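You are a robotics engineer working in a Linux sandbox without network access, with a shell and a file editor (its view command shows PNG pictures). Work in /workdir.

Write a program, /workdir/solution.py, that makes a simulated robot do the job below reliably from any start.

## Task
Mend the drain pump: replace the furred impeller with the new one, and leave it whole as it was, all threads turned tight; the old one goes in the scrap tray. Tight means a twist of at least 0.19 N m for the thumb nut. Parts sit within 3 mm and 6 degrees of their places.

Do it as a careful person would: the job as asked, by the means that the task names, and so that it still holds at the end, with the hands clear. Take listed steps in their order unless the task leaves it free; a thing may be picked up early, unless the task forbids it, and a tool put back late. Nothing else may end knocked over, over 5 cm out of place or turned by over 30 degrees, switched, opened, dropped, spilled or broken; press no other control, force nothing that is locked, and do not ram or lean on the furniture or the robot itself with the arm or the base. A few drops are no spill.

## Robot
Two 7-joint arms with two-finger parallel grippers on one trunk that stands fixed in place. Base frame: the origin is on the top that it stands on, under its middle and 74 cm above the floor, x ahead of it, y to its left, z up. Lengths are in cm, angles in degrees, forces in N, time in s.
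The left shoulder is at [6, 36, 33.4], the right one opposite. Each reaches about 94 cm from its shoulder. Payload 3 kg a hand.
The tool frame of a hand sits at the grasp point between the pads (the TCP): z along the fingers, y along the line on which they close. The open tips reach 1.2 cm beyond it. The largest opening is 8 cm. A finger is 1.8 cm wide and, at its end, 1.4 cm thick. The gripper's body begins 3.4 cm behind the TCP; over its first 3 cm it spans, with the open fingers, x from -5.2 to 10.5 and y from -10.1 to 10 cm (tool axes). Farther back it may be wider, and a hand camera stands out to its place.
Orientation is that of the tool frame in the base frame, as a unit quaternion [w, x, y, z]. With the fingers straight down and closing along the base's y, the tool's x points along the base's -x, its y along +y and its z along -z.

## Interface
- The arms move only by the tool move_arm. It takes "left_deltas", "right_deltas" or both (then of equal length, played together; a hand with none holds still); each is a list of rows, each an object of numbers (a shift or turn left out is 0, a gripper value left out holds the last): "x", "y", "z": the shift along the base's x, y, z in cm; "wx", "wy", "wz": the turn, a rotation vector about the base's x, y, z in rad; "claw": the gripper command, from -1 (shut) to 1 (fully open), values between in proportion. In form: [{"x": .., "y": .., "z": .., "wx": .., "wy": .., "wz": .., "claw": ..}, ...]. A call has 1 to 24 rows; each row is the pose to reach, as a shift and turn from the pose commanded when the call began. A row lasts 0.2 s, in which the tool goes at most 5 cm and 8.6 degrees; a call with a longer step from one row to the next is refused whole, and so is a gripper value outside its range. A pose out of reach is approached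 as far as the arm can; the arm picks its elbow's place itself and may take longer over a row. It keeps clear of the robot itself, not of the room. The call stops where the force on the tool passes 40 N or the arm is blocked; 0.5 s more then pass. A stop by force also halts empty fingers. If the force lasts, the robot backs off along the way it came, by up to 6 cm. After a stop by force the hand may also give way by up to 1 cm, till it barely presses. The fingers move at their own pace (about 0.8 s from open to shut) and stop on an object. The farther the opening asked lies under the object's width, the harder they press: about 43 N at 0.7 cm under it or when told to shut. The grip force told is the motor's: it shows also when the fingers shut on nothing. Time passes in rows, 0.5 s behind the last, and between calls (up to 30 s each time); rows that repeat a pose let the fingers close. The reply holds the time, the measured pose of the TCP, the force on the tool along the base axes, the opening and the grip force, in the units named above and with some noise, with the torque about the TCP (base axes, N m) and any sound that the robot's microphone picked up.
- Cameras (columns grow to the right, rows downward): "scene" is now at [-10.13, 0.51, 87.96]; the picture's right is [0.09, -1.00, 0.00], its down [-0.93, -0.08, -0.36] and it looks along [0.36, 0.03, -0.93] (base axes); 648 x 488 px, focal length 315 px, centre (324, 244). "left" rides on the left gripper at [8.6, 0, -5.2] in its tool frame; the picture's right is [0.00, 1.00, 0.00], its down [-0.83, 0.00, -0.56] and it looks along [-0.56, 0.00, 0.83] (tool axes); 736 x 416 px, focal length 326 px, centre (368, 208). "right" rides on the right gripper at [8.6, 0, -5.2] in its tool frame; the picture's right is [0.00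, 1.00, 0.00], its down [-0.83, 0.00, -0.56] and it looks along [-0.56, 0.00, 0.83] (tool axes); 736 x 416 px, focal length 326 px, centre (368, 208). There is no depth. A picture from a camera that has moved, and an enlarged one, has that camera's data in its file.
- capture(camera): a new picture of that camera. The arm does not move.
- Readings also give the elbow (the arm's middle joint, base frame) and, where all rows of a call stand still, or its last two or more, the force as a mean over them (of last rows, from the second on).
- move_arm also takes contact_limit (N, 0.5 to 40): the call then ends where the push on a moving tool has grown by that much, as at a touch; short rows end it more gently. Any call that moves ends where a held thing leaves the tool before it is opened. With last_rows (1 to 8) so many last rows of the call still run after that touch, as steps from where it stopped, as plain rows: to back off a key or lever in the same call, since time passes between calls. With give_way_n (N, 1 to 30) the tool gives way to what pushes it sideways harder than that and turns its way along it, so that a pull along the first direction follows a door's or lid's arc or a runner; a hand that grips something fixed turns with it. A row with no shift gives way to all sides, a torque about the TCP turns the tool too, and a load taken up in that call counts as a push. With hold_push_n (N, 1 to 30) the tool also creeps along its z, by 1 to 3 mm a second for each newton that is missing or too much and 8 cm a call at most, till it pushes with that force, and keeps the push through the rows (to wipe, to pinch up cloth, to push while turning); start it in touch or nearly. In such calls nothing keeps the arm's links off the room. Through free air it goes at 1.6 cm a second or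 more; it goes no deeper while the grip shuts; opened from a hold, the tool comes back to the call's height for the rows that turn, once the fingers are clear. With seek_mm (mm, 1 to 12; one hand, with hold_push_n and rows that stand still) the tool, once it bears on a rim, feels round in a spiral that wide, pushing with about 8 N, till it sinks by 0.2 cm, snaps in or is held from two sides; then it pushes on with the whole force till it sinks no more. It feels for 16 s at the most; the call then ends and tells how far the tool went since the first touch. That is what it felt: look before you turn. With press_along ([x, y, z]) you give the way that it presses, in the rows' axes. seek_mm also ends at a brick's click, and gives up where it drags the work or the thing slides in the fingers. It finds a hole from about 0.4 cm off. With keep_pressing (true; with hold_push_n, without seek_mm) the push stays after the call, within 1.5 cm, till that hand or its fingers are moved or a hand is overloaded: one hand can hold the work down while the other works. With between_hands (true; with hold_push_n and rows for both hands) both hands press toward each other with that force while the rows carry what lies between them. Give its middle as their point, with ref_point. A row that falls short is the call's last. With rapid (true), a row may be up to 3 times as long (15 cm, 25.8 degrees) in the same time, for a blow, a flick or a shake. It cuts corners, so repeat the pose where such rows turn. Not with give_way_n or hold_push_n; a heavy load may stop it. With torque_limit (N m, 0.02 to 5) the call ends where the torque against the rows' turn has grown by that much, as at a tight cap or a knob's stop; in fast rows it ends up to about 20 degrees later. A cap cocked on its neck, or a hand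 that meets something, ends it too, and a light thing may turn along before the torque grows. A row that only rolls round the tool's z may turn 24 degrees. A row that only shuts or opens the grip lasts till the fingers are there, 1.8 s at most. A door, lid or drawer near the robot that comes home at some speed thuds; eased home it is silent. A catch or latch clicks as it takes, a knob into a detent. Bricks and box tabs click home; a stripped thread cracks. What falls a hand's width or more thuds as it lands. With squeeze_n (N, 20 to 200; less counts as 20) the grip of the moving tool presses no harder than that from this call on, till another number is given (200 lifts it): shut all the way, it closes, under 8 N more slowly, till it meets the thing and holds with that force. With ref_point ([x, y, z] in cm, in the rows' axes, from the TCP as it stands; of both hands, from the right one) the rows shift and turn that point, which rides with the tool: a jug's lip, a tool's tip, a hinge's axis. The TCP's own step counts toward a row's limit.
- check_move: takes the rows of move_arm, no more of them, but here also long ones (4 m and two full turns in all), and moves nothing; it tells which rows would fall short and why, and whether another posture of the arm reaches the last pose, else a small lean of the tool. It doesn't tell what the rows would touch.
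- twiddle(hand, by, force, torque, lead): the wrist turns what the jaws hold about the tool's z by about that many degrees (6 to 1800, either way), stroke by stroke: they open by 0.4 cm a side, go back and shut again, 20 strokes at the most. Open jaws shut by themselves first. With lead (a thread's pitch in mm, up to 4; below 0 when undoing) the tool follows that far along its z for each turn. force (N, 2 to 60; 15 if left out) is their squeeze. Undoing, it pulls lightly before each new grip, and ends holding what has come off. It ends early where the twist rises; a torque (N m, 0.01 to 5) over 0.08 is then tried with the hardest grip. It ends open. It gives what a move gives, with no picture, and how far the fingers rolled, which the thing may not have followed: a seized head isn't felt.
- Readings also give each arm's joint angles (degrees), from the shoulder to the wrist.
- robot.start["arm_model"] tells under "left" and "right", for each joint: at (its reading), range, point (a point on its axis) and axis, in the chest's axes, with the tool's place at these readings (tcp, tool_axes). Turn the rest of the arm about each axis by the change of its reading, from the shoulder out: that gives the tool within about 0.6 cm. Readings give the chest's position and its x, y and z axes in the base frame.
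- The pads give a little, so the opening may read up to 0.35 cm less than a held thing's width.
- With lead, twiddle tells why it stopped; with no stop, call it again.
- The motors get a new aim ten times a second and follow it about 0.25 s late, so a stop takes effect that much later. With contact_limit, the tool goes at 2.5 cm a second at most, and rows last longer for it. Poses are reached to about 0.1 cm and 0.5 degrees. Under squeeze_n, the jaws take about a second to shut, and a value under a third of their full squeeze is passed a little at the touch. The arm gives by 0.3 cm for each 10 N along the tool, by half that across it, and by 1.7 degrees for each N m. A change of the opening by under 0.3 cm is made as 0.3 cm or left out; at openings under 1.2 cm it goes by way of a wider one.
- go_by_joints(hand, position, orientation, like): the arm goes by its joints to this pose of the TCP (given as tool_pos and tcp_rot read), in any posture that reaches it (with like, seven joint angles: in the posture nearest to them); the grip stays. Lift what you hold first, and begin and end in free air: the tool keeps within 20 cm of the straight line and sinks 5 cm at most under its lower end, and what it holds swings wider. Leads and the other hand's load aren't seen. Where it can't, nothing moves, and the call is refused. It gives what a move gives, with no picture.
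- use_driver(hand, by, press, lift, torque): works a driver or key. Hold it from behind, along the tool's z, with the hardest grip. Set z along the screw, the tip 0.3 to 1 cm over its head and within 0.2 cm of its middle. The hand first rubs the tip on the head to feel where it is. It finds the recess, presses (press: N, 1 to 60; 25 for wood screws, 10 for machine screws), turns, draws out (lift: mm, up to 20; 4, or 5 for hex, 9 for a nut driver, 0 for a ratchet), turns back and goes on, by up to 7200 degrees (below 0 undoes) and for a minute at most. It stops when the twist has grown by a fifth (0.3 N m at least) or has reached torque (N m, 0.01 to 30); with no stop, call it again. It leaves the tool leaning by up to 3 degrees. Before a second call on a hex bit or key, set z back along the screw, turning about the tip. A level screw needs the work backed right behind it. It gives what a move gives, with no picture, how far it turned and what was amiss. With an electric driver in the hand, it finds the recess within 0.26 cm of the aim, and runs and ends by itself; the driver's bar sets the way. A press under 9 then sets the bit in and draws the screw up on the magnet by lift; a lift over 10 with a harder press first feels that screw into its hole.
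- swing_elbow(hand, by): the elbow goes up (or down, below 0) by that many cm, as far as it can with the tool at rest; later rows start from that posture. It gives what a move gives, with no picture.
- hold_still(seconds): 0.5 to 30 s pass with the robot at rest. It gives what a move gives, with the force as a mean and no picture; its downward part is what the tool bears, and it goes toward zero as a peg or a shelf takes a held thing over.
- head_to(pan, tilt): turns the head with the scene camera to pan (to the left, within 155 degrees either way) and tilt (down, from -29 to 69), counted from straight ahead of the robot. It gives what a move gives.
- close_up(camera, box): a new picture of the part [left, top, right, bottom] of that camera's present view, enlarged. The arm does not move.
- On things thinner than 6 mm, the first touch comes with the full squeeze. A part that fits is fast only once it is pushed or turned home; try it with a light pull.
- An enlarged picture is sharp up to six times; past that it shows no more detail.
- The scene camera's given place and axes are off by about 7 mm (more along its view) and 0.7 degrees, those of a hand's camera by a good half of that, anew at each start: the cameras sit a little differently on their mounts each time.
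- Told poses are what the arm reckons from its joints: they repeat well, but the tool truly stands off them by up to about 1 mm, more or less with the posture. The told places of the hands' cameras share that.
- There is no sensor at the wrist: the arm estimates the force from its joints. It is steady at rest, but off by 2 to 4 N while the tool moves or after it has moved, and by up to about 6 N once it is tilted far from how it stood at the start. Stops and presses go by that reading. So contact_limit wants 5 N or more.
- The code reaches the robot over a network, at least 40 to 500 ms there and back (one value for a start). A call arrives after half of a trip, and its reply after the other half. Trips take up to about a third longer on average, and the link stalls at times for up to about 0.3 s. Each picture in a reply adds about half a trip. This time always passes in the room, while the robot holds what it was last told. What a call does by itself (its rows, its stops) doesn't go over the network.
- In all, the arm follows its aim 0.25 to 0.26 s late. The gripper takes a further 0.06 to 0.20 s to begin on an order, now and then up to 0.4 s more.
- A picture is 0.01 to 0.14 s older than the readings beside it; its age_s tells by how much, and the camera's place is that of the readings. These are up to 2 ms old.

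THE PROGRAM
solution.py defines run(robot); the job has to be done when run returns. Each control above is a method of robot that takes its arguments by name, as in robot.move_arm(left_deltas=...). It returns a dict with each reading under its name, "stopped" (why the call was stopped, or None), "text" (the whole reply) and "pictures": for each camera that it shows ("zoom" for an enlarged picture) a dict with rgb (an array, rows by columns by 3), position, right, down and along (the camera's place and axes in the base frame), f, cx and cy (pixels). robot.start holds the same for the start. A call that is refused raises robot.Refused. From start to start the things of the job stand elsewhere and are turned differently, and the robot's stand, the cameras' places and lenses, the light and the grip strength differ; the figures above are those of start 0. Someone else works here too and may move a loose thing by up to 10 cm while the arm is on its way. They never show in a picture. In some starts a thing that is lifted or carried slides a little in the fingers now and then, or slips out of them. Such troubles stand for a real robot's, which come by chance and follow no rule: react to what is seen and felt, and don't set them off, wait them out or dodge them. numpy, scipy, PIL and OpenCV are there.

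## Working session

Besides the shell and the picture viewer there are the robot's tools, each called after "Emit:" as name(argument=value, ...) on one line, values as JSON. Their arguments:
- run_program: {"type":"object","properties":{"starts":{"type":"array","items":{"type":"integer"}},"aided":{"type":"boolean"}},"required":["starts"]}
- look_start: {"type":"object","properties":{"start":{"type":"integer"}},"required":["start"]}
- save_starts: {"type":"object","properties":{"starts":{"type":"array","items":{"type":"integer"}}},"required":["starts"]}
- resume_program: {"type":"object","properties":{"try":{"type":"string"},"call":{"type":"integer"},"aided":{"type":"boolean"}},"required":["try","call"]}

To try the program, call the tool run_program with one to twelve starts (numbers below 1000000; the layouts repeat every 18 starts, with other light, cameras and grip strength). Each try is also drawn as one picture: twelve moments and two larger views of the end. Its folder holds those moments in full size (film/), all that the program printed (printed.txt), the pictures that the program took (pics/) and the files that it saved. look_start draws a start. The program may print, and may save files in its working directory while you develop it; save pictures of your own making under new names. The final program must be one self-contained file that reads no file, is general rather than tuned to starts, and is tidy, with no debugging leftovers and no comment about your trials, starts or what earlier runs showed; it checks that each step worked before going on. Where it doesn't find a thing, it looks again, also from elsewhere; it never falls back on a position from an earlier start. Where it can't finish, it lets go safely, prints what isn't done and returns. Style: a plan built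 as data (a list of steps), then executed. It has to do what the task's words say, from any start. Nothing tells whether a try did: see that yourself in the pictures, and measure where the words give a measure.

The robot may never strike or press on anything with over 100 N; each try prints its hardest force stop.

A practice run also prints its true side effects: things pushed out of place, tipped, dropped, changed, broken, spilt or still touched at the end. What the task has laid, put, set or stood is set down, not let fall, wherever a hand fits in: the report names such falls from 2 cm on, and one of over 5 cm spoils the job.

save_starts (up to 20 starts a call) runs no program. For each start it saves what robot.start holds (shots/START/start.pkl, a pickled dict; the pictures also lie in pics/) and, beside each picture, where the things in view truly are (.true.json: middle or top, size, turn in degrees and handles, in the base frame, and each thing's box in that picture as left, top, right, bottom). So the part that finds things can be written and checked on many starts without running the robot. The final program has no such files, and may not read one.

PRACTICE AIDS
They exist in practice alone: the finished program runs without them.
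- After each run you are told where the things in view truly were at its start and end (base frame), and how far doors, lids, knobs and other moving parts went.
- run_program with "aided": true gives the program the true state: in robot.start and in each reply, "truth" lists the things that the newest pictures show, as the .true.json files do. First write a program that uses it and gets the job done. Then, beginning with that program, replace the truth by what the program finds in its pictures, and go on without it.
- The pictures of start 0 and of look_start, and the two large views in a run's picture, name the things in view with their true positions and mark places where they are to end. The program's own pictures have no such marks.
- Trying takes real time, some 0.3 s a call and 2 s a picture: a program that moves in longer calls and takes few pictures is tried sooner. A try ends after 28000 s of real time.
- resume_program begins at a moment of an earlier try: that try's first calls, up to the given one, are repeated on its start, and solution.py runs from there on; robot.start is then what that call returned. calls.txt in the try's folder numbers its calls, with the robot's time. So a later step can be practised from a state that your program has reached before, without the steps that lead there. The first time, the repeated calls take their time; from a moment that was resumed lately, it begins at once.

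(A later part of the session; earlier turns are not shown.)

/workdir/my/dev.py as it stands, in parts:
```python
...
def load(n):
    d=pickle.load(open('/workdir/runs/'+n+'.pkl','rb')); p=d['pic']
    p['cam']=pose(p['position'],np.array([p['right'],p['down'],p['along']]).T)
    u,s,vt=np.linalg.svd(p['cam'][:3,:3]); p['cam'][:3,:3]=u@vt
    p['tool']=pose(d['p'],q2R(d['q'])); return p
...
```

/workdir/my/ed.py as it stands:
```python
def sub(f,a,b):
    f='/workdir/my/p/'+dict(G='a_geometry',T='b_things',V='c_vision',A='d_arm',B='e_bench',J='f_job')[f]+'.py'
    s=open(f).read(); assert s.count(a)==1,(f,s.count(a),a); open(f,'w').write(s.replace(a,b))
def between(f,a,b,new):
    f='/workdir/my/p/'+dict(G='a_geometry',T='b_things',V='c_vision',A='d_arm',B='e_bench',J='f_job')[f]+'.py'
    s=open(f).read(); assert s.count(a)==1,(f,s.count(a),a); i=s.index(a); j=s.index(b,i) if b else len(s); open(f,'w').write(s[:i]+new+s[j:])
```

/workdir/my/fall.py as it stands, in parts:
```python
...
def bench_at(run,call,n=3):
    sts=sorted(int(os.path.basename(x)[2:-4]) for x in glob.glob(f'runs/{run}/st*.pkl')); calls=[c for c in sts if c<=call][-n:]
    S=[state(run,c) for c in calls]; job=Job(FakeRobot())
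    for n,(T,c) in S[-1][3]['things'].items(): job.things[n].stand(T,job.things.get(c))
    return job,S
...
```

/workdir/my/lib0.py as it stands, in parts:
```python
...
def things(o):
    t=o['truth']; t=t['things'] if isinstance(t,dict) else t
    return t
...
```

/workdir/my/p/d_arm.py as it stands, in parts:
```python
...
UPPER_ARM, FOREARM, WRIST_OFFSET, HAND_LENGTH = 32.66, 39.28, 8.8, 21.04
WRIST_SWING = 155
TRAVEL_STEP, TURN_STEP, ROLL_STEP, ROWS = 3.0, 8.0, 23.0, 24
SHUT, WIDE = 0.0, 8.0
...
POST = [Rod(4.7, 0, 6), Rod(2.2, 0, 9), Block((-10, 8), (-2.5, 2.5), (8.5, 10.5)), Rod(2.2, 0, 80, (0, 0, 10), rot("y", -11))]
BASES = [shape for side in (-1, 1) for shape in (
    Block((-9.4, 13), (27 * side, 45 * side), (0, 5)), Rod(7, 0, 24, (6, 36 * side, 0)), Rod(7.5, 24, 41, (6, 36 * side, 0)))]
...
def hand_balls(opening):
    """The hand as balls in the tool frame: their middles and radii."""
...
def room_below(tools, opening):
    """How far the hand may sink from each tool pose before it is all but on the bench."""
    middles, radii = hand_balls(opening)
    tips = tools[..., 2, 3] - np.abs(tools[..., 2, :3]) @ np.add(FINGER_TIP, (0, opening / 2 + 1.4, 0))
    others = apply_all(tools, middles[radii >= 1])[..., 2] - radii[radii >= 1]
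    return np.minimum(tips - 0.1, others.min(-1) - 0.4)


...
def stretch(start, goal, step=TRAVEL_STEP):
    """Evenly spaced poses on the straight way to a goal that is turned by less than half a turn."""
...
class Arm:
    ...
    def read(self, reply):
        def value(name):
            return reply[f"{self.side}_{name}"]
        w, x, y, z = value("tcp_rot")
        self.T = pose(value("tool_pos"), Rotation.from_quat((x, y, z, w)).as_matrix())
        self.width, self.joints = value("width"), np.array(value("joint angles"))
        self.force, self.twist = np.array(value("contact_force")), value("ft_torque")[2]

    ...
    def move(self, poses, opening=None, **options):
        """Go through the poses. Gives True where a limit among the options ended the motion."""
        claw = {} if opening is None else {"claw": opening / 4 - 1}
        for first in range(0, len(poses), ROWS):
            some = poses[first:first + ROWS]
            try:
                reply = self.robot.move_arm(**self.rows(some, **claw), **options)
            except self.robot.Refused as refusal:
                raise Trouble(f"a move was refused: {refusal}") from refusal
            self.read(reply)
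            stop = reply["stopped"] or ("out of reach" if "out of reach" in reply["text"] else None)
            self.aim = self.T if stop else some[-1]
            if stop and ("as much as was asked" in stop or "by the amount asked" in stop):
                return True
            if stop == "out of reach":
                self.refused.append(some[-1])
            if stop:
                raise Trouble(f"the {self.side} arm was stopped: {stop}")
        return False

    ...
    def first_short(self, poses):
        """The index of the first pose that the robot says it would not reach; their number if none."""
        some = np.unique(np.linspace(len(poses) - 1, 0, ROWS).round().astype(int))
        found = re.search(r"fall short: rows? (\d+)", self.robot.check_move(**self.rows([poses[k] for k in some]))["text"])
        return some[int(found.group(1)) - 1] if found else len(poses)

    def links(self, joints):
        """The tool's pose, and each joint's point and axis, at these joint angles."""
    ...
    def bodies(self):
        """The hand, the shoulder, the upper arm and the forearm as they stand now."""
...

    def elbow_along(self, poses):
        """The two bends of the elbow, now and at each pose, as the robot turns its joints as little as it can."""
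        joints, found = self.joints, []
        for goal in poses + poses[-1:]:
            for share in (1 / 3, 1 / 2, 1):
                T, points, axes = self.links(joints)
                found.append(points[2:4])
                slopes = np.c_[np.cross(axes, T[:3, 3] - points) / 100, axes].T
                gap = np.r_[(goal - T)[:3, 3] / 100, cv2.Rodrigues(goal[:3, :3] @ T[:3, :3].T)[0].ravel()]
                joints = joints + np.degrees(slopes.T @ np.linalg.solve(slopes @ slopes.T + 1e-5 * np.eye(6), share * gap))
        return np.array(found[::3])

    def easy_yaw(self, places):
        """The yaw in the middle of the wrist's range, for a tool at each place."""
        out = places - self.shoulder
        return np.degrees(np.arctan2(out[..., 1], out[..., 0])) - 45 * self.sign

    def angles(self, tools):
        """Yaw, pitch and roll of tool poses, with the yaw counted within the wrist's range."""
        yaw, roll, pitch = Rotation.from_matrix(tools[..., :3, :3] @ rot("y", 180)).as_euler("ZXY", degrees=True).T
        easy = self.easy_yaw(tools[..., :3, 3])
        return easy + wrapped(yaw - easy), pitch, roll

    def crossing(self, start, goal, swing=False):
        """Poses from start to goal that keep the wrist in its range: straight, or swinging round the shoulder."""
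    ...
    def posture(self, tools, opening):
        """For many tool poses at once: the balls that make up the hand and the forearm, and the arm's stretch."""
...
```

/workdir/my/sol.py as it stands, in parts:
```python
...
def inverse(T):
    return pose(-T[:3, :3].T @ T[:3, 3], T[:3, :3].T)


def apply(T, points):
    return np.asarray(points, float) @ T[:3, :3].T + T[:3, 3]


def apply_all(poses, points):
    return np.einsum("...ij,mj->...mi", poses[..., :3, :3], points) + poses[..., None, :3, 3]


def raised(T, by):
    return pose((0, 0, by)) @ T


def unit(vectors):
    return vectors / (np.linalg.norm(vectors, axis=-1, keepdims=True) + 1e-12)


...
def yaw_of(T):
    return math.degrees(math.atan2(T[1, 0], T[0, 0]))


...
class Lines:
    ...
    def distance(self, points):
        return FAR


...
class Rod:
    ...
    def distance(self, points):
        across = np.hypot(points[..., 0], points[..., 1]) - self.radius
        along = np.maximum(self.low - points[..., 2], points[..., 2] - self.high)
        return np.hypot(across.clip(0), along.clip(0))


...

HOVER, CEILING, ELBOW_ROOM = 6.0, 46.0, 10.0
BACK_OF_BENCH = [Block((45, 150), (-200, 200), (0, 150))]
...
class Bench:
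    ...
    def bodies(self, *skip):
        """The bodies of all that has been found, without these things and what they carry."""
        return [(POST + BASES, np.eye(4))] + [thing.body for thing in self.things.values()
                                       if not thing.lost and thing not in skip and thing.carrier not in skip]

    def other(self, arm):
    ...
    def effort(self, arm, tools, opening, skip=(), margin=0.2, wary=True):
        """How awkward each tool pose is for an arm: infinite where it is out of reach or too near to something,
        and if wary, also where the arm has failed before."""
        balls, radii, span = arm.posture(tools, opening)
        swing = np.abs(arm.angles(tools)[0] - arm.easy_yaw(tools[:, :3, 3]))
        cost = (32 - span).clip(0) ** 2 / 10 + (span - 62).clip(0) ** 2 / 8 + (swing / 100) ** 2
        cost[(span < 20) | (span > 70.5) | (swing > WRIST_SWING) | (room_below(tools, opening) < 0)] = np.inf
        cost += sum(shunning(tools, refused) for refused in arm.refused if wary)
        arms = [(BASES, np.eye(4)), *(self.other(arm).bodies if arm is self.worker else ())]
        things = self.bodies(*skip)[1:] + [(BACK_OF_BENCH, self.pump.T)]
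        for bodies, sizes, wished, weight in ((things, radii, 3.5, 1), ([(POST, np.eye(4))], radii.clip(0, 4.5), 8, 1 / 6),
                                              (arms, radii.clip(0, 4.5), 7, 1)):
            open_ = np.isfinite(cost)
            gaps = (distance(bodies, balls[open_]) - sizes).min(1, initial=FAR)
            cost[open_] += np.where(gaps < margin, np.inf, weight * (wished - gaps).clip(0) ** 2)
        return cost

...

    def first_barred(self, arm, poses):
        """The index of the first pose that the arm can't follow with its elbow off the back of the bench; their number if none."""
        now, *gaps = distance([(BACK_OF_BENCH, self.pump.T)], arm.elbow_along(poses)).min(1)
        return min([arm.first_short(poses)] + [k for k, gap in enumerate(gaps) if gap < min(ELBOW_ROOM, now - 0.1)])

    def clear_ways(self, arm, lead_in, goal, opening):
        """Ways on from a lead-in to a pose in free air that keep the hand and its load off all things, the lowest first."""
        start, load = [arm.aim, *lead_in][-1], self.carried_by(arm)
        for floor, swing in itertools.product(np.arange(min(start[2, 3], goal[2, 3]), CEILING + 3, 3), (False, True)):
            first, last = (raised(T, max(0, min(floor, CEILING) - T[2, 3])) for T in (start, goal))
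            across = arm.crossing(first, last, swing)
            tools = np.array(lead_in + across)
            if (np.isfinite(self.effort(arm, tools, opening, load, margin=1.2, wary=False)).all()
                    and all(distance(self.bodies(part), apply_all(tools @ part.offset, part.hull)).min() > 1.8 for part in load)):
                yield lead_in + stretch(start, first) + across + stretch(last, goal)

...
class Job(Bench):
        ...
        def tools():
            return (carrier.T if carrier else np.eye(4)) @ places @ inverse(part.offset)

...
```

```bash
cd /workdir && cat my/fall.py | head -50; cat > /tmp/el.py <<'E'
import sys; sys.path.insert(0,'/workdir/my')
from fall import *
job,S=bench_at('038_start2',152,1)
arm=job.arms[0]
print('pump',job.pump.T[:3,3],yaw_of(job.pump.T),'shoulder in pump frame',apply(inverse(job.pump.T),arm.shoulder))
for name,j in (('139',[48,41,25]),('147 blk',[-14,64,74]),('148 blk',[-14,63,75]),('151',[-40,29,58]),('153 blk',[-39,30,60]),('154 blk',[-52,30,71]),('165',[-99,-45,139]),('166',[-106,-63,150]),('168',[-106,-67,150]),('169 blk',[-107,-70,150]),('176 blk',[-114,-66,159]),('183 blk',[-115,-66,159]),('190',[-117,-67,162])):
    T,p,a=arm.links(np.array(j+[90,0,90,0],float))
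    print(name,'elbow base',p[3].round(1),'pump frame',apply(inverse(job.pump.T),p[2:4]).round(1).tolist(),'axis',(job.pump.T[:3,:3].T@a[3]).round(2))
print(arm.model['point'],arm.model['range'])
E
python3 /tmp/el.py
```

```text
"""fall.py run:call:part ... : see_fallen offline on the three pictures up to that call"""
from show import *
class FakeRobot:
    Refused=KeyError
    def __init__(s): s.start=pickle.load(open('/workdir/shots/0/start.pkl','rb'))
def bench_at(run,call,n=3):
    sts=sorted(int(os.path.basename(x)[2:-4]) for x in glob.glob(f'runs/{run}/st*.pkl')); calls=[c for c in sts if c<=call][-n:]
    S=[state(run,c) for c in calls]; job=Job(FakeRobot())
    for n,(T,c) in S[-1][3]['things'].items(): job.things[n].stand(T,job.things.get(c))
    return job,S
def sheet(job,S,part,size=150):
    ims=[]
    for v,rgb,_,_ in S:
        sc=200/size; im=draw(v,[part.body],sc=sc,rgb=rgb,gain=1.3); u,w=(v.project(part.centre)*sc).astype(int); im=np.pad(im,((100,100),(100,100),(0,0)))
        u=np.clip(u,0,im.shape[1]-200); w=np.clip(w,0,im.shape[0]-200); ims.append(im[w:w+200,u:u+200])
    return ims
if __name__=='__main__':
    ims=[]
    for a in sys.argv[1:]:
        run,call,name=a.split(':'); run=run if '_' in run else '028_start'+run
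        job,S=bench_at(run,int(call)); part=[p for p in job.parts if p.name.startswith(name)][0]; part.lost=True; t=time.time()
        views=[s[0] for s in S]; mid=np.mean([apply(v.cam,(0,0,29)) for v in views],0)*(1,1,0); part.stand(upright(*mid)); part.lost=True
        sup,T=job.see_fallen(views,part,part.T,15,[]); job.note_lie(part,T); ok=''
        print(a,ok,part.centre,'tilt',round(float(tilt_of(part.T))),'yaw',round(yaw_of(part.T)),getattr(part.carrier,'name',None),f'{sup:.2f} {time.time()-t:.0f}s',flush=True)
        pickle.dump((part.T,getattr(part.carrier,'name',None)),open(f'/tmp/f_{run}_{call}.pkl','wb'))
        ims+=sheet(job,S,part,40+20*part.radius)
    grid(ims,6)
pump [ 38.15 -22.59  -0.07] 45.097235001286684 shoulder in pump frame [18.81 64.13 33.49]
139 elbow base [21.1 14.1 52.4] pump frame [[17.7, 43.4, 57.3], [13.9, 38.0, 52.4]] axis [ 0.89 -0.37 -0.28]
147 blk elbow base [36.5 35.4 45.2] pump frame [[43.1, 49.5, 47.4], [39.9, 42.2, 45.3]] axis [ 0.5   0.02 -0.86]
148 blk elbow base [36.2 35.3 45.9] pump frame [[42.9, 49.6, 47.8], [39.6, 42.3, 45.9]] axis [ 0.51 -0.   -0.86]
151 elbow base [25.2 42.9 58.9] pump frame [[34.1, 62.8, 61.1], [37.3, 55.5, 59.0]] axis [ 0.79  0.46 -0.41]
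153 blk elbow base [25.6 42.6 58.7] pump frame [[34.5, 62.5, 60.9], [37.3, 55.0, 58.8]] axis [ 0.8   0.42 -0.43]
154 blk elbow base [23.3 45.5 59.4] pump frame [[34.5, 66.0, 60.9], [37.7, 58.6, 59.5]] axis [ 0.77  0.42 -0.47]
165 elbow base [15.5 10.4 51.4] pump frame [[5.6, 46.1, 55.8], [7.4, 39.3, 51.4]] axis [ 0.88 -0.07  0.46]
166 elbow base [18.6  7.  41.4] pump frame [[5.1, 39.5, 47.8], [7.1, 34.7, 41.5]] axis [ 0.87 -0.22  0.45]
168 elbow base [18.8  6.5 39.2] pump frame [[4.7, 38.7, 45.8], [6.9, 34.3, 39.3]] axis [ 0.85 -0.25  0.46]
169 blk elbow base [19.3  6.5 37.5] pump frame [[4.8, 37.9, 44.3], [7.3, 33.8, 37.6]] axis [ 0.84 -0.26  0.47]
176 blk elbow base [21.7  8.  39.2] pump frame [[8.4, 37.2, 46.3], [10.1, 33.2, 39.3]] axis [ 0.92 -0.2   0.33]
183 blk elbow base [22.2  8.2 39.2] pump frame [[8.9, 37.0, 46.3], [10.6, 33.1, 39.3]] axis [ 0.93 -0.18  0.33]
190 elbow base [22.9  8.5 38.5] pump frame [[9.8, 36.5, 45.8], [11.2, 32.8, 38.6]] axis [ 0.94 -0.18  0.28]
[[6.0, 36.0, 0.0], [6.0, 36.0, 0.0], [-11.08, 36.89, 26.58], [-4.21, 35.85, 31.03], [34.64, 31.25, 27.51], [34.64, 31.25, 27.51], [43.38, 30.3, 16.8]] [[-164.0, 164.0], [-99.0, 99.0], [-164.0, 164.0], [6.0, 174.0], [-164.0, 164.0], [-33.0, 179.0], [-209.0, 119.0]]
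```

```bash
cd /workdir && cat > /tmp/el2.py <<'E'
import sys; sys.path.insert(0,'/workdir/my')
from fall import *
from scipy.optimize import least_squares
job,S=bench_at('038_start2',136,1)
arm=job.arms[0]
def solve(T,j4):
    def f(x):
        A=arm.links(x)[0]; return np.r_[(A-T)[:3,3],30*Rotation.from_matrix(A[:3,:3]@T[:3,:3].T).as_rotvec(),0.2*(x[[0,1,2,6]]-j4)]
    r=min((least_squares(f,np.array([*j4[:3],90,a,90,j4[3]],float)) for a in (-90,0,90)),key=lambda r:r.cost); return r.x,r.cost
T0=raised(S[0][3]['tool'],6)
arm.joints,c=solve(T0,np.array([48,41,25,54.])); print(arm.joints.round(),c); arm.T=arm.aim=T0
goal=pickle.load(open('runs/038_start2/st152.pkl','rb'))['tool']; print(arm.angles(T0),arm.angles(goal))
for swing in (False,True):
    way=arm.crossing(T0,goal,swing); e=arm.elbow_along(way)
    print(swing,len(way)); print(np.c_[np.array([T0]+way)[:,:3,3],apply(inverse(job.pump.T),e[:,0]),apply(inverse(job.pump.T),e[:,1])].round())
print(solve(goal,np.array([-40,29,58,118.])))
T=pickle.load(open('runs/038_start2/st167.pkl','rb'))['tool']; T=raised(T,3.31-T[2,3]); j,c=solve(T,np.array([-107,-70,150,10.])); print(j.round(),c)
_,p,a=arm.links(j); print(p.round(1)); job2,_=bench_at('038_start2',167,1)
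for t in job2.things.values():
    if t.name!='new impeller': print(t.name,distance([t.body],np.array([p[4],p[6],0.8*p[4]+0.2*p[3]])).round(1))
b,r,s=arm.posture(T[None],6); print(b[0,-4:].round(1))
E
python3 /tmp/el2.py
```

```text
[ 48.  41.  25. 106.  28.  53.  54.] 0.007204823809679379
(np.float64(3.6748162370675743), np.float64(40.269044759477275), np.float64(0.968463413446824)) (np.float64(-29.962211892302207), np.float64(-34.86095527310958), np.float64(-0.1316009433164846))
False 16
[[ 16. -23.   8.  18.  43.  57.  14.  38.  52.]
 [ 18. -21.   8.  18.  45.  59.  14.  39.  54.]
 [ 20. -19.   8.  18.  47.  60.  14.  40.  55.]
 [ 21. -17.   8.  18.  48.  61.  15.  42.  57.]
 [ 23. -14.   8.  18.  50.  62.  15.  43.  58.]
 [ 25. -12.   8.  18.  51.  62.  15.  44.  59.]
 [ 27. -10.   8.  18.  53.  63.  15.  45.  60.]
 [ 28.  -7.   8.  18.  54.  63.  16.  46.  61.]
 [ 30.  -5.   8.  18.  55.  64.  16.  47.  61.]
 [ 32.  -3.   8.  18.  56.  64.  17.  48.  62.]
 [ 34.  -0.   9.  18.  57.  64.  17.  49.  62.]
 [ 36.   2.   9.  18.  57.  64.  17.  49.  62.]
 [ 37.   4.   9.  16.  57.  64.  17.  49.  62.]
 [ 39.   6.   9.  12.  56.  63.  14.  48.  61.]
 [ 41.   9.   9.   7.  53.  61.   9.  46.  59.]
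 [ 43.  11.   9.   4.  50.  58.   7.  43.  55.]
 [ 44.  13.   9.   3.  47.  55.   7.  40.  52.]]
True 19
[[ 16. -23.   8.  18.  43.  57.  14.  38.  52.]
 [ 18. -22.   8.  18.  44.  58.  14.  39.  53.]
 [ 21. -21.   8.  18.  45.  59.  14.  39.  54.]
 [ 23. -19.   8.  18.  46.  59.  15.  40.  55.]
 [ 25. -18.   8.  18.  47.  60.  15.  40.  56.]
 [ 28. -16.   8.  18.  48.  61.  15.  41.  56.]
 [ 30. -14.   8.  18.  49.  61.  16.  42.  57.]
 [ 31. -12.   8.  18.  50.  62.  16.  43.  58.]
 [ 33. -10.   8.  18.  51.  62.  16.  44.  59.]
 [ 35.  -8.   8.  18.  52.  63.  17.  44.  59.]
 [ 36.  -6.   8.  18.  53.  63.  17.  45.  60.]
 [ 38.  -4.   8.  18.  54.  63.  17.  46.  61.]
 [ 39.  -2.   9.  18.  54.  64.  18.  46.  61.]
 [ 40.   0.   9.  18.  55.  64.  18.  47.  61.]
 [ 41.   2.   9.  17.  55.  64.  18.  47.  61.]
 [ 42.   4.   9.  16.  55.  64.  17.  47.  61.]
 [ 43.   7.   9.  13.  54.  63.  15.  46.  61.]
 [ 44.   9.   9.  11.  53.  62.  13.  45.  60.]
 [ 44.  11.   9.  10.  51.  61.  13.  44.  58.]
 [ 44.  13.   9.   9.  49.  59.  12.  42.  57.]]
(array([ -39.83,   29.1 ,   58.24,  145.04, -142.52,   19.4 ,  118.06]), np.float64(0.002215986900618553))
[-107.  -70.  151.   73.   32.   12.    9.] 0.03374600987256611
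[[  6.   36.   33.4]
 [  6.   36.   33.4]
 [ 14.8   7.6  44.1]
 [ 19.4   6.5  37.4]
 [ 43.8 -15.2  15.5]
 [ 43.8 -15.2  15.5]
 [ 54.5 -23.   11.6]]
pump [10.2 10.9 12.2]
scrap tray [27.  37.8 24.8]
leaflet [16.9 15.  18.4]
left nut [17.7 25.5 19.2]
right nut [19.9 28.9 20.3]
clamp plate [27.9 38.  26. ]
pump housing [24.2 27.8 26.8]
furred impeller [31.2 41.6 28.9]
[[ 45.9 -12.8  16.3]
 [ 42.9  -9.2  19.9]
 [ 40.   -5.6  23.5]
 [ 37.   -2.   27.1]]
```

```bash
cd /workdir && cat >> /tmp/el2.py <<'E'
def joints_along(self,poses):
    joints, found = self.joints, []
    for goal in poses:
        for share in (1 / 3, 1 / 2, 1):
            T, points, axes = self.links(joints)
            slopes = np.c_[np.cross(axes, T[:3, 3] - points) / 100, axes].T
            gap = np.r_[(goal - T)[:3, 3] / 100, cv2.Rodrigues(goal[:3, :3] @ T[:3, :3].T)[0].ravel()]
            joints = joints + np.degrees(slopes.T @ np.linalg.solve(slopes @ slopes.T + 1e-5 * np.eye(6), share * gap))
        found.append(joints)
    return np.array(found)
np.set_printoptions(suppress=True)
print(joints_along(arm,arm.crossing(T0,goal,True)).round())
E
python3 /tmp/el2.py | tail -20; grep -l "blocked" runs/03[0-8]*/log.txt; grep -h "hardest press" runs/03[0-8]*/log.txt | sed -E 's/.*hardest press of base, trunk or arm so far: ([0-9]+).*/\1/' | sort -n | uniq -c
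```

```text
 [ 37.   -2.   27.1]]
[[ 48.  39.  23. 107.  24.  53.  53.]
 [ 48.  37.  21. 108.  21.  52.  52.]
 [ 48.  35.  20. 110.  18.  51.  51.]
 [ 48.  33.  18. 113.  15.  49.  50.]
 [ 48.  31.  16. 115.  12.  47.  48.]
 [ 48.  29.  14. 118.   9.  44.  47.]
 [ 48.  27.  12. 122.   6.  41.  46.]
 [ 48.  25.  11. 125.   3.  37.  45.]
 [ 48.  23.   9. 129.  -1.  32.  44.]
 [ 48.  21.   6. 133.  -4.  27.  43.]
 [ 48.  20.   3. 136.  -9.  22.  43.]
 [ 48.  18.  -0. 140. -14.  16.  44.]
 [ 50.  17.  -5. 143. -20.  10.  45.]
 [ 54.  17. -13. 146. -28.   3.  48.]
 [ 63.  18. -26. 149. -35.  -4.  52.]
 [ 74.  21. -40. 152. -37. -14.  52.]
 [ 79.  26. -48. 154. -35. -24.  48.]
 [ 80.  30. -51. 157. -33. -34.  44.]
 [ 78.  35. -52. 158. -32. -44.  41.]]
runs/035_start6/log.txt
runs/038_start2/log.txt
     51 64
     44 169
```

```bash
cd /workdir && grep -n "blocked\|: 169" runs/035_start6/log.txt | head -4 | cut -c1-330; n=$(grep -n "blocked" runs/035_start6/log.txt | head -1 | cut -d: -f1); sed -n "$((n-12)),$((n+2))p" runs/035_start6/log.txt | grep -v "best_fit\|true" | cut -c1-170; ls runs | tail -22 | tr '\n' ' '
```

```text
875:[628 1388s]   mv r 14  [13.62, -16.29, 23.44] F [3.1, 2.2, 0.9] Tz -0.08 w 8.0 g 0.1 j [75, -48, -26, 47] e 60 row 13 (left hand): the arm was blocked (hand on the other arm); the commanded pose is now the meas ['the left forearm leant on something, up to 172 N', 'hardest press of base, trunk or arm so far: 169 N']
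876:[628 1388s] !!!! TROUBLE the right arm was stopped: stopped in row 13 (left hand): the arm was blocked (hand on the other arm); the commanded pose is now the measured one
877:[629 1389s]   mv r 1  [13.65, -16.29, 23.49] F [3.7, 1.5, 1.82] Tz -0.1 w 8.0 g 0.1 j [75, -48, -26, 47] e 60  ['the left forearm leant on something, up to 41 N', 'hardest press of base, trunk or arm so far: 169 N']
878:[630 1390s]   mv r 1 {'contact_limit': 15} [13.59, -16.28, 23.93] F [1.6, -0.3, 0.6] Tz 0.0 w 8.0 g 0.1 j [75, -49, -26, 48] e 60  ['the left forearm leant on something, up to 34 N', 'hardest press of base, trunk or arm so far: 169 N']
[624 1349s] see_fallen pump housing reach15 0.45 (27.63 -2.96 3.24 y-113.5 l78.5) TRUE [([6.3, 1.4, 2.5], -36.0, 90)] cpu110.0
[628 1388s]   mv r 14  [13.62, -16.29, 23.44] F [3.1, 2.2, 0.9] Tz -0.08 w 8.0 g 0.1 j [75, -48, -26, 47] e 60 row 13 (left hand): the arm was blocked (hand on the other 
[628 1388s] !!!! TROUBLE the right arm was stopped: stopped in row 13 (left hand): the arm was blocked (hand on the other arm); the commanded pose is now the measured one
[629 1389s]   mv r 1  [13.65, -16.29, 23.49] F [3.7, 1.5, 1.82] Tz -0.1 w 8.0 g 0.1 j [75, -48, -26, 47] e 60  ['the left forearm leant on something, up to 41 N', 'hardes
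030_start5 030_start6 030_start8 031_start5 032_start5 033_start2 034_start0 034_start1 034_start11 034_start15 034_start17 034_start2 034_start3 034_start4 034_start5 034_start6 034_start7 034_start9 035_start6 036_start6 037_start2 038_start2 
```

```bash
cd /workdir && cat > /tmp/jl.py <<'E'
import glob,re,numpy as np
for f in sorted(glob.glob('runs/03[04]_*/log.txt')):
    J=[[int(x) for x in m.groups()] for m in re.finditer(r' j \[(-?\d+), (-?\d+), (-?\d+), (-?\d+)\] e (\d+)',open(f).read())]
    J=np.array(J); print(f[5:17],len(J),'min',J.min(0),'max',J.max(0),'j6 at end',((J[:,3]>=116)|(J[:,3]<=-206)).sum(), '|j2|>60',(abs(J[:,2])>60).sum())
E
python3 /tmp/jl.py
```

```text
030_start10/ 276 min [ -39  -64  -54 -197   42] max [ 84  63  69 114  66] j6 at end 0 |j2|>60 17
030_start12/ 272 min [ -61  -62  -54 -208   44] max [ 74  58  83 109  66] j6 at end 1 |j2|>60 6
030_start13/ 418 min [ -58  -63  -54 -204   52] max [ 88  38  61 107  66] j6 at end 0 |j2|>60 2
030_start14/ 376 min [ -51  -56  -50 -202   39] max [ 95  66  73 110  66] j6 at end 0 |j2|>60 5
030_start16/ 286 min [-103  -68  -50 -206   41] max [ 80  23 154 110  66] j6 at end 12 |j2|>60 203
030_start2/l 444 min [ -27  -57  -48 -190   42] max [103  63  56 106  64] j6 at end 0 |j2|>60 0
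030_start5/l 249 min [ -90  -55  -80 -195   46] max [165  52 150 103  66] j6 at end 0 |j2|>60 30
030_start6/l 320 min [ -48  -76  -54 -200   42] max [114  63  69 111  66] j6 at end 0 |j2|>60 16
030_start8/l 329 min [ -61  -63  -52 -191   38] max [ 80  73  94 110  66] j6 at end 0 |j2|>60 17
034_start0/l 342 min [ -64  -79  -58 -208   40] max [129  64  73 108  66] j6 at end 2 |j2|>60 11
034_start1/l 348 min [ -35  -55  -52 -206   51] max [ 79  43  73 108  66] j6 at end 1 |j2|>60 4
034_start11/ 485 min [ -68  -57  -53 -198   39] max [ 87  72  78 109  66] j6 at end 0 |j2|>60 11
034_start15/ 432 min [ -45  -73  -63 -208   34] max [ 85  81  88 111  66] j6 at end 1 |j2|>60 14
034_start17/ 487 min [ -68  -64  -54 -204   43] max [114  58  58 107  66] j6 at end 0 |j2|>60 0
034_start2/l 347 min [-111  -66  -49 -195   34] max [103  84 157  95  66] j6 at end 0 |j2|>60 84
034_start3/l 338 min [ -97  -55  -52 -193   46] max [ 88  54 145 110  66] j6 at end 0 |j2|>60 24
034_start4/l 450 min [ -99  -65  -62 -198   46] max [120  54 146 111  66] j6 at end 0 |j2|>60 83
034_start5/l 479 min [-164  -54  -73 -197   35] max [158  97 132 106  66] j6 at end 0 |j2|>60 16
034_start6/l 249 min [ -52  -76  -71 -196   44] max [153  60  58 108  66] j6 at end 0 |j2|>60 2
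034_start7/l 352 min [ -44  -59  -46 -190   34] max [ 98  84  93 107  66] j6 at end 0 |j2|>60 7
034_start9/l 411 min [ -98  -60  -54 -194   44] max [ 86  59 147 110  66] j6 at end 0 |j2|>60 57
```

View /workdir/runs/038_start2/film/08_1120s.png

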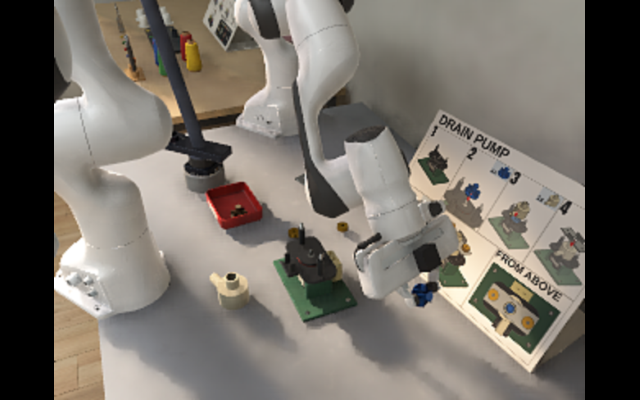

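```bash
cd /workdir && cat >> /tmp/el2.py <<'E'
print('axes',a.round(2))
for s in (-1,1):
    c=p[4]+s*8*a[5]; print(s,c.round(1),{t.name:distance([t.body],c[None]).round(1)[0] for t in job2.things.values() if t.name in('pump','leaflet')})
E
python3 /tmp/el2.py | tail -10
```

```text
 [ 78.  35. -52. 158. -32. -44.  41.]]
axes [[ 0.    0.   -1.  ]
 [-0.96 -0.3   0.  ]
 [-0.28  0.9  -0.34]
 [ 0.78  0.42  0.46]
 [-0.61  0.39  0.69]
 [ 0.61  0.79  0.1 ]
 [-0.49  0.28  0.82]]
-1 [ 38.9 -21.5  14.7] {'pump': np.float64(5.2), 'leaflet': np.float64(23.7)}
1 [48.6 -8.9 16.2] {'pump': np.float64(16.0), 'leaflet': np.float64(10.2)}
```

```bash
cd /workdir && cat > /tmp/e1.py <<'E'
import sys; sys.path.insert(0,'/workdir/my')
from ed import *
between(A,'    def posture(self, tools, opening):','span[:, 0]\n','''    def posture(self, tools, opening):
        """For many tool poses at once, with the elbow up: the balls that make up the hand and the forearm,
        the arm's stretch, and how far the hand is bent down from the forearm."""
        middles, radii = hand_balls(opening)
        hand, axis = apply_all(tools, middles), tools[:, :3, 2]
        out = tools[:, :3, 3] - HAND_LENGTH * axis - self.shoulder
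        right = unit(np.cross(axis, out))
        out -= WRIST_OFFSET * np.cross(right, axis)
        span, way = np.linalg.norm(out, axis=1, keepdims=True), unit(out)
        along = (span ** 2 + UPPER_ARM ** 2 - FOREARM ** 2) / (2 * span)
        elbow = along * way + np.sqrt(np.maximum(UPPER_ARM ** 2 - along ** 2, 0)) * unit((0, 0, 1) - way[:, 2:] * way)
        forearm = [out + share * (elbow - out) + aside * right for share, aside in FOREARM_BALLS]
        bend = np.degrees(np.arcsin((np.cross(axis, unit(out - elbow)) * right).sum(1)))
        balls = np.concatenate([hand, self.shoulder + np.stack(forearm, axis=1)], axis=1)
        return balls, np.r_[radii, [5.5] * len(forearm)], span[:, 0], bend
''')
E
cat my/ed.py; python3 - <<'E'
import numpy as np
axis=np.array([0,0,-1.]); out=np.array([40,0,-10.]); r=np.cross(axis,out); r/=np.linalg.norm(r); print(r,np.cross(r,axis),np.cross(axis,[1,0,0])@r)
E
```

```text
def sub(f,a,b):
    f='/workdir/my/p/'+dict(G='a_geometry',T='b_things',V='c_vision',A='d_arm',B='e_bench',J='f_job')[f]+'.py'
    s=open(f).read(); assert s.count(a)==1,(f,s.count(a),a); open(f,'w').write(s.replace(a,b))
def between(f,a,b,new):
    f='/workdir/my/p/'+dict(G='a_geometry',T='b_things',V='c_vision',A='d_arm',B='e_bench',J='f_job')[f]+'.py'
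    s=open(f).read(); assert s.count(a)==1,(f,s.count(a),a); i=s.index(a); j=s.index(b,i) if b else len(s); open(f,'w').write(s[:i]+new+s[j:])
[ 0. -1.  0.] [1. 0. 0.] 1.0
```

```bash
cd /workdir && cat > /tmp/e1.py <<'E'
import sys; sys.path.insert(0,'/workdir/my')
from ed import *
between('A','    def posture(self, tools, opening):',None,'''    def posture(self, tools, opening):
        """For many tool poses at once, with the elbow up: the balls that make up the hand and the forearm,
        the arm's stretch, and how far the hand is bent down from the forearm."""
        middles, radii = hand_balls(opening)
        hand, axis = apply_all(tools, middles), tools[:, :3, 2]
        out = tools[:, :3, 3] - HAND_LENGTH * axis - self.shoulder
        right = unit(np.cross(axis, out))
        out -= WRIST_OFFSET * np.cross(right, axis)
        span, way = np.linalg.norm(out, axis=1, keepdims=True), unit(out)
        along = (span ** 2 + UPPER_ARM ** 2 - FOREARM ** 2) / (2 * span)
        elbow = along * way + np.sqrt(np.maximum(UPPER_ARM ** 2 - along ** 2, 0)) * unit((0, 0, 1) - way[:, 2:] * way)
        forearm = np.stack([out + share * (elbow - out) + aside * right for share, aside in FOREARM_BALLS], axis=1)
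        bend = np.degrees(np.arcsin((np.cross(axis, unit(out - elbow)) * unit(np.cross(way, (0, 0, 1)))).sum(1)))
        balls = np.concatenate([hand, self.shoulder + forearm], axis=1)
        return balls, np.r_[radii, [5.5] * len(FOREARM_BALLS)], span[:, 0], bend

''')
sub('A','WRIST_SWING = 155\n','FOREARM_BALLS = ((0, 0), (0.15, 0), (0.3, 0), (0.45, 0), (0, 7.5), (0.2, 7.5))\nWRIST_SWING, LEAST_BEND = 155, -8\n')
sub('B','balls, radii, span = arm.posture','balls, radii, span, bend = arm.posture')
sub('B','''        cost[(span < 20) | (span > 70.5) | (swing > WRIST_SWING) | (room_below(tools, opening) < 0)] = np.inf
''','''        cost[(span < 20) | (span > 70.5) | (swing > WRIST_SWING) | (bend < LEAST_BEND)] = np.inf
        cost[room_below(tools, opening) < 0] = np.inf
''')
between('A','    def elbow_along(self, poses):','    def easy_yaw','''    def joints_along(self, poses):
        """The joint angles at each pose, as the robot turns its joints as little as it can."""
        joints, found = self.joints, []
        for goal in poses:
            for share in (1 / 3, 1 / 2, 1):
                T, points, axes = self.links(joints)
                slopes = np.c_[np.cross(axes, T[:3, 3] - points) / 100, axes].T
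                gap = np.r_[(goal - T)[:3, 3] / 100, cv2.Rodrigues(goal[:3, :3] @ T[:3, :3].T)[0].ravel()]
                joints = joints + np.degrees(slopes.T @ np.linalg.solve(slopes @ slopes.T + 1e-5 * np.eye(6), share * gap))
            found.append(joints)
        return found

    def elbow_gap(self, joints, bodies):
        """How far the elbow is from the bodies; at worst, where a joint is past its end and the robot has to swing it round."""
        low, high = np.transpose(self.model["range"])
        if np.any((joints < low - 1) | (joints > high + 1)):
            return distance(bodies, self.shoulder) - UPPER_ARM
        return distance(bodies, self.links(joints)[1][2:4]).min()

''')
between('B','        now, *gaps = distance(','        return min([arm.first_short','''        back = [(BACK_OF_BENCH, self.pump.T)]
        now, *gaps = (arm.elbow_gap(joints, back) for joints in [arm.joints, *arm.joints_along(poses)])
''')
sub('A','''            if stop == "out of reach":
''','''            if stop and ("out of reach" in stop or "blocked" in stop):
''')
E
python3 /tmp/e1.py && python3 my/make.py my/t_log.py && tail -c 300 my/p/d_arm.py | cat -A | tail -4 && sed -i 's/e=arm.elbow_along(way)/e=np.array([arm.links(j)[1][2:4] for j in [arm.joints]+arm.joints_along(way)])/; s/b,r,s=arm.posture(T\[None\],6); print(b\[0,-4:\].round(1))/b,r,s,bend=arm.posture(np.array([T,goal,T0]),6); print(b[0,-6:].round(1),bend)/' /tmp/el2.py && cat >> /tmp/el2.py <<'E'
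arm.first_short=lambda p:len(p)
print([job.first_barred(arm,arm.crossing(T0,goal,s)) for s in (0,1)], job2.effort(arm,np.array([T,goal,T0]),6,[job2.things['new impeller']]))
E
python3 /tmp/el2.py | grep -v "^ \[ *[-0-9]*\. .*\. .*\. .*\. .*\. " | tail -22; cat my/make.py
```

```text
1707 lines
        bend = np.degrees(np.arcsin((np.cross(axis, unit(out - elbow)) * unit(np.cross(way, (0, 0, 1)))).sum(1)))$
        balls = np.concatenate([hand, self.shoulder + forearm], axis=1)$
        return balls, np.r_[radii, [5.5] * len(FOREARM_BALLS)], span[:, 0], bend$
$
left nut [17.7 25.5 19.2]
right nut [19.9 28.9 20.3]
clamp plate [27.9 38.  26. ]
pump housing [24.2 27.8 26.8]
furred impeller [31.2 41.6 28.9]
[[ 45.9 -12.8  16.3]
 [ 42.9  -9.2  19.9]
 [ 40.   -5.6  23.5]
 [ 37.   -2.   27.1]
 [ 40.  -16.9  14.2]
 [ 36.  -12.1  19. ]] [ 19.22 -25.72  44.91]
[[ 48.  39.  23. 107.  24.  53.  53.]
axes [[ 0.    0.   -1.  ]
 [-0.96 -0.3   0.  ]
 [-0.28  0.9  -0.34]
 [ 0.78  0.42  0.46]
 [-0.61  0.39  0.69]
 [ 0.61  0.79  0.1 ]
 [-0.49  0.28  0.82]]
-1 [ 38.9 -21.5  14.7] {'pump': np.float64(5.2), 'leaflet': np.float64(23.7)}
1 [48.6 -8.9 16.2] {'pump': np.float64(16.0), 'leaflet': np.float64(10.2)}
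[14, 18] [11.57   inf 17.  ]
"""make.py [tail files]: joins my/p/*.py into my/sol.py, and with the tails into solution.py"""
import glob,sys
core=''.join(open(f).read() for f in sorted(glob.glob('/workdir/my/p/*.py')))
open('/workdir/my/sol.py','w').write(core)
open('/workdir/solution.py','w').write(core+''.join('\n'+open(f).read() for f in sys.argv[1:]))
print(core.count('\n'),'lines')
```

```bash
cd /workdir && cat > /tmp/e2.py <<'E'
import sys; sys.path.insert(0,'/workdir/my')
from ed import *
between('A','    def elbow_gap(self, joints, bodies):','    def easy_yaw','''    def limbs(self, joints):
        """The two bends of the elbow, then the middles of the forearm's balls, at these joint angles."""
        _, points, axes = self.links(joints)
        return [*points[2:4], *(points[4] + share * (points[3] - points[4]) - aside * axes[5] for share, aside in FOREARM_BALLS)]

''')
between('B','    def first_barred(self, arm, poses):','    def clear_ways','''    def first_barred(self, arm, poses):
        """The index of the first pose that the arm can't follow with its elbow and forearm clear; their number if none.
        Where a joint would pass its end, the robot swings the elbow round, so it may be anywhere."""
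        joints, (low, high) = np.array([arm.joints, *arm.joints_along(poses)]), np.transpose(arm.model["range"])
        limbs, back = np.array([arm.limbs(angles) for angles in joints]), [(BACK_OF_BENCH, self.pump.T)]
        elbow = distance(back, limbs[:, :2]).min(1)
        elbow[((joints < low - 1) | (joints > high + 1)).any(1)] = distance(back, arm.shoulder) - UPPER_ARM
        now, *slack = np.minimum(elbow - ELBOW_ROOM, distance(self.bodies(arm)[1:], limbs[:, 2:]).min(1) - FOREARM_ROOM)
        return min([arm.first_short(poses)] + [k for k, spare in enumerate(slack) if spare < min(0, now - 0.1)])

''')
sub('B','HOVER, CEILING, ELBOW_ROOM = 6.0, 46.0, 10.0','HOVER, CEILING, ELBOW_ROOM, FOREARM_ROOM = 6.0, 46.0, 10.0, 6.5')
sub('B','''        return [(POST + BASES, np.eye(4))] + [thing.body for thing in self.things.values()
                                       if not thing.lost and thing not in skip and thing.carrier not in skip]
''','''        found = [thing for thing in self.things.values() if not thing.lost and thing not in skip and thing.carrier not in skip]
        return [(POST + BASES, np.eye(4))] + [thing.body for thing in found]
''')
E
python3 /tmp/e2.py && sed -i 's/^_SALT,_P,_TILT=.*/_SALT,_P,_TILT=3,0.3,0.15/' my/t_drop.py && python3 my/make.py my/t_log.py my/t_drop.py && cat >> /tmp/el2.py <<'E'
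arm=job2.arms[0]; arm.first_short=lambda p:len(p); T7=raised(T,5.5); arm.joints,_=solve(T7,np.array([-106,-63,150,8.])); job2.things['new impeller'].carrier=arm
t=time.time(); print(job2.first_barred(arm,stretch(T7,raised(T,-1),1)),time.time()-t)
E
python3 /tmp/el2.py | tail -2
```

```text
1709 lines
[14, 18] [11.57   inf 17.  ]
4 0.008044958114624023
```

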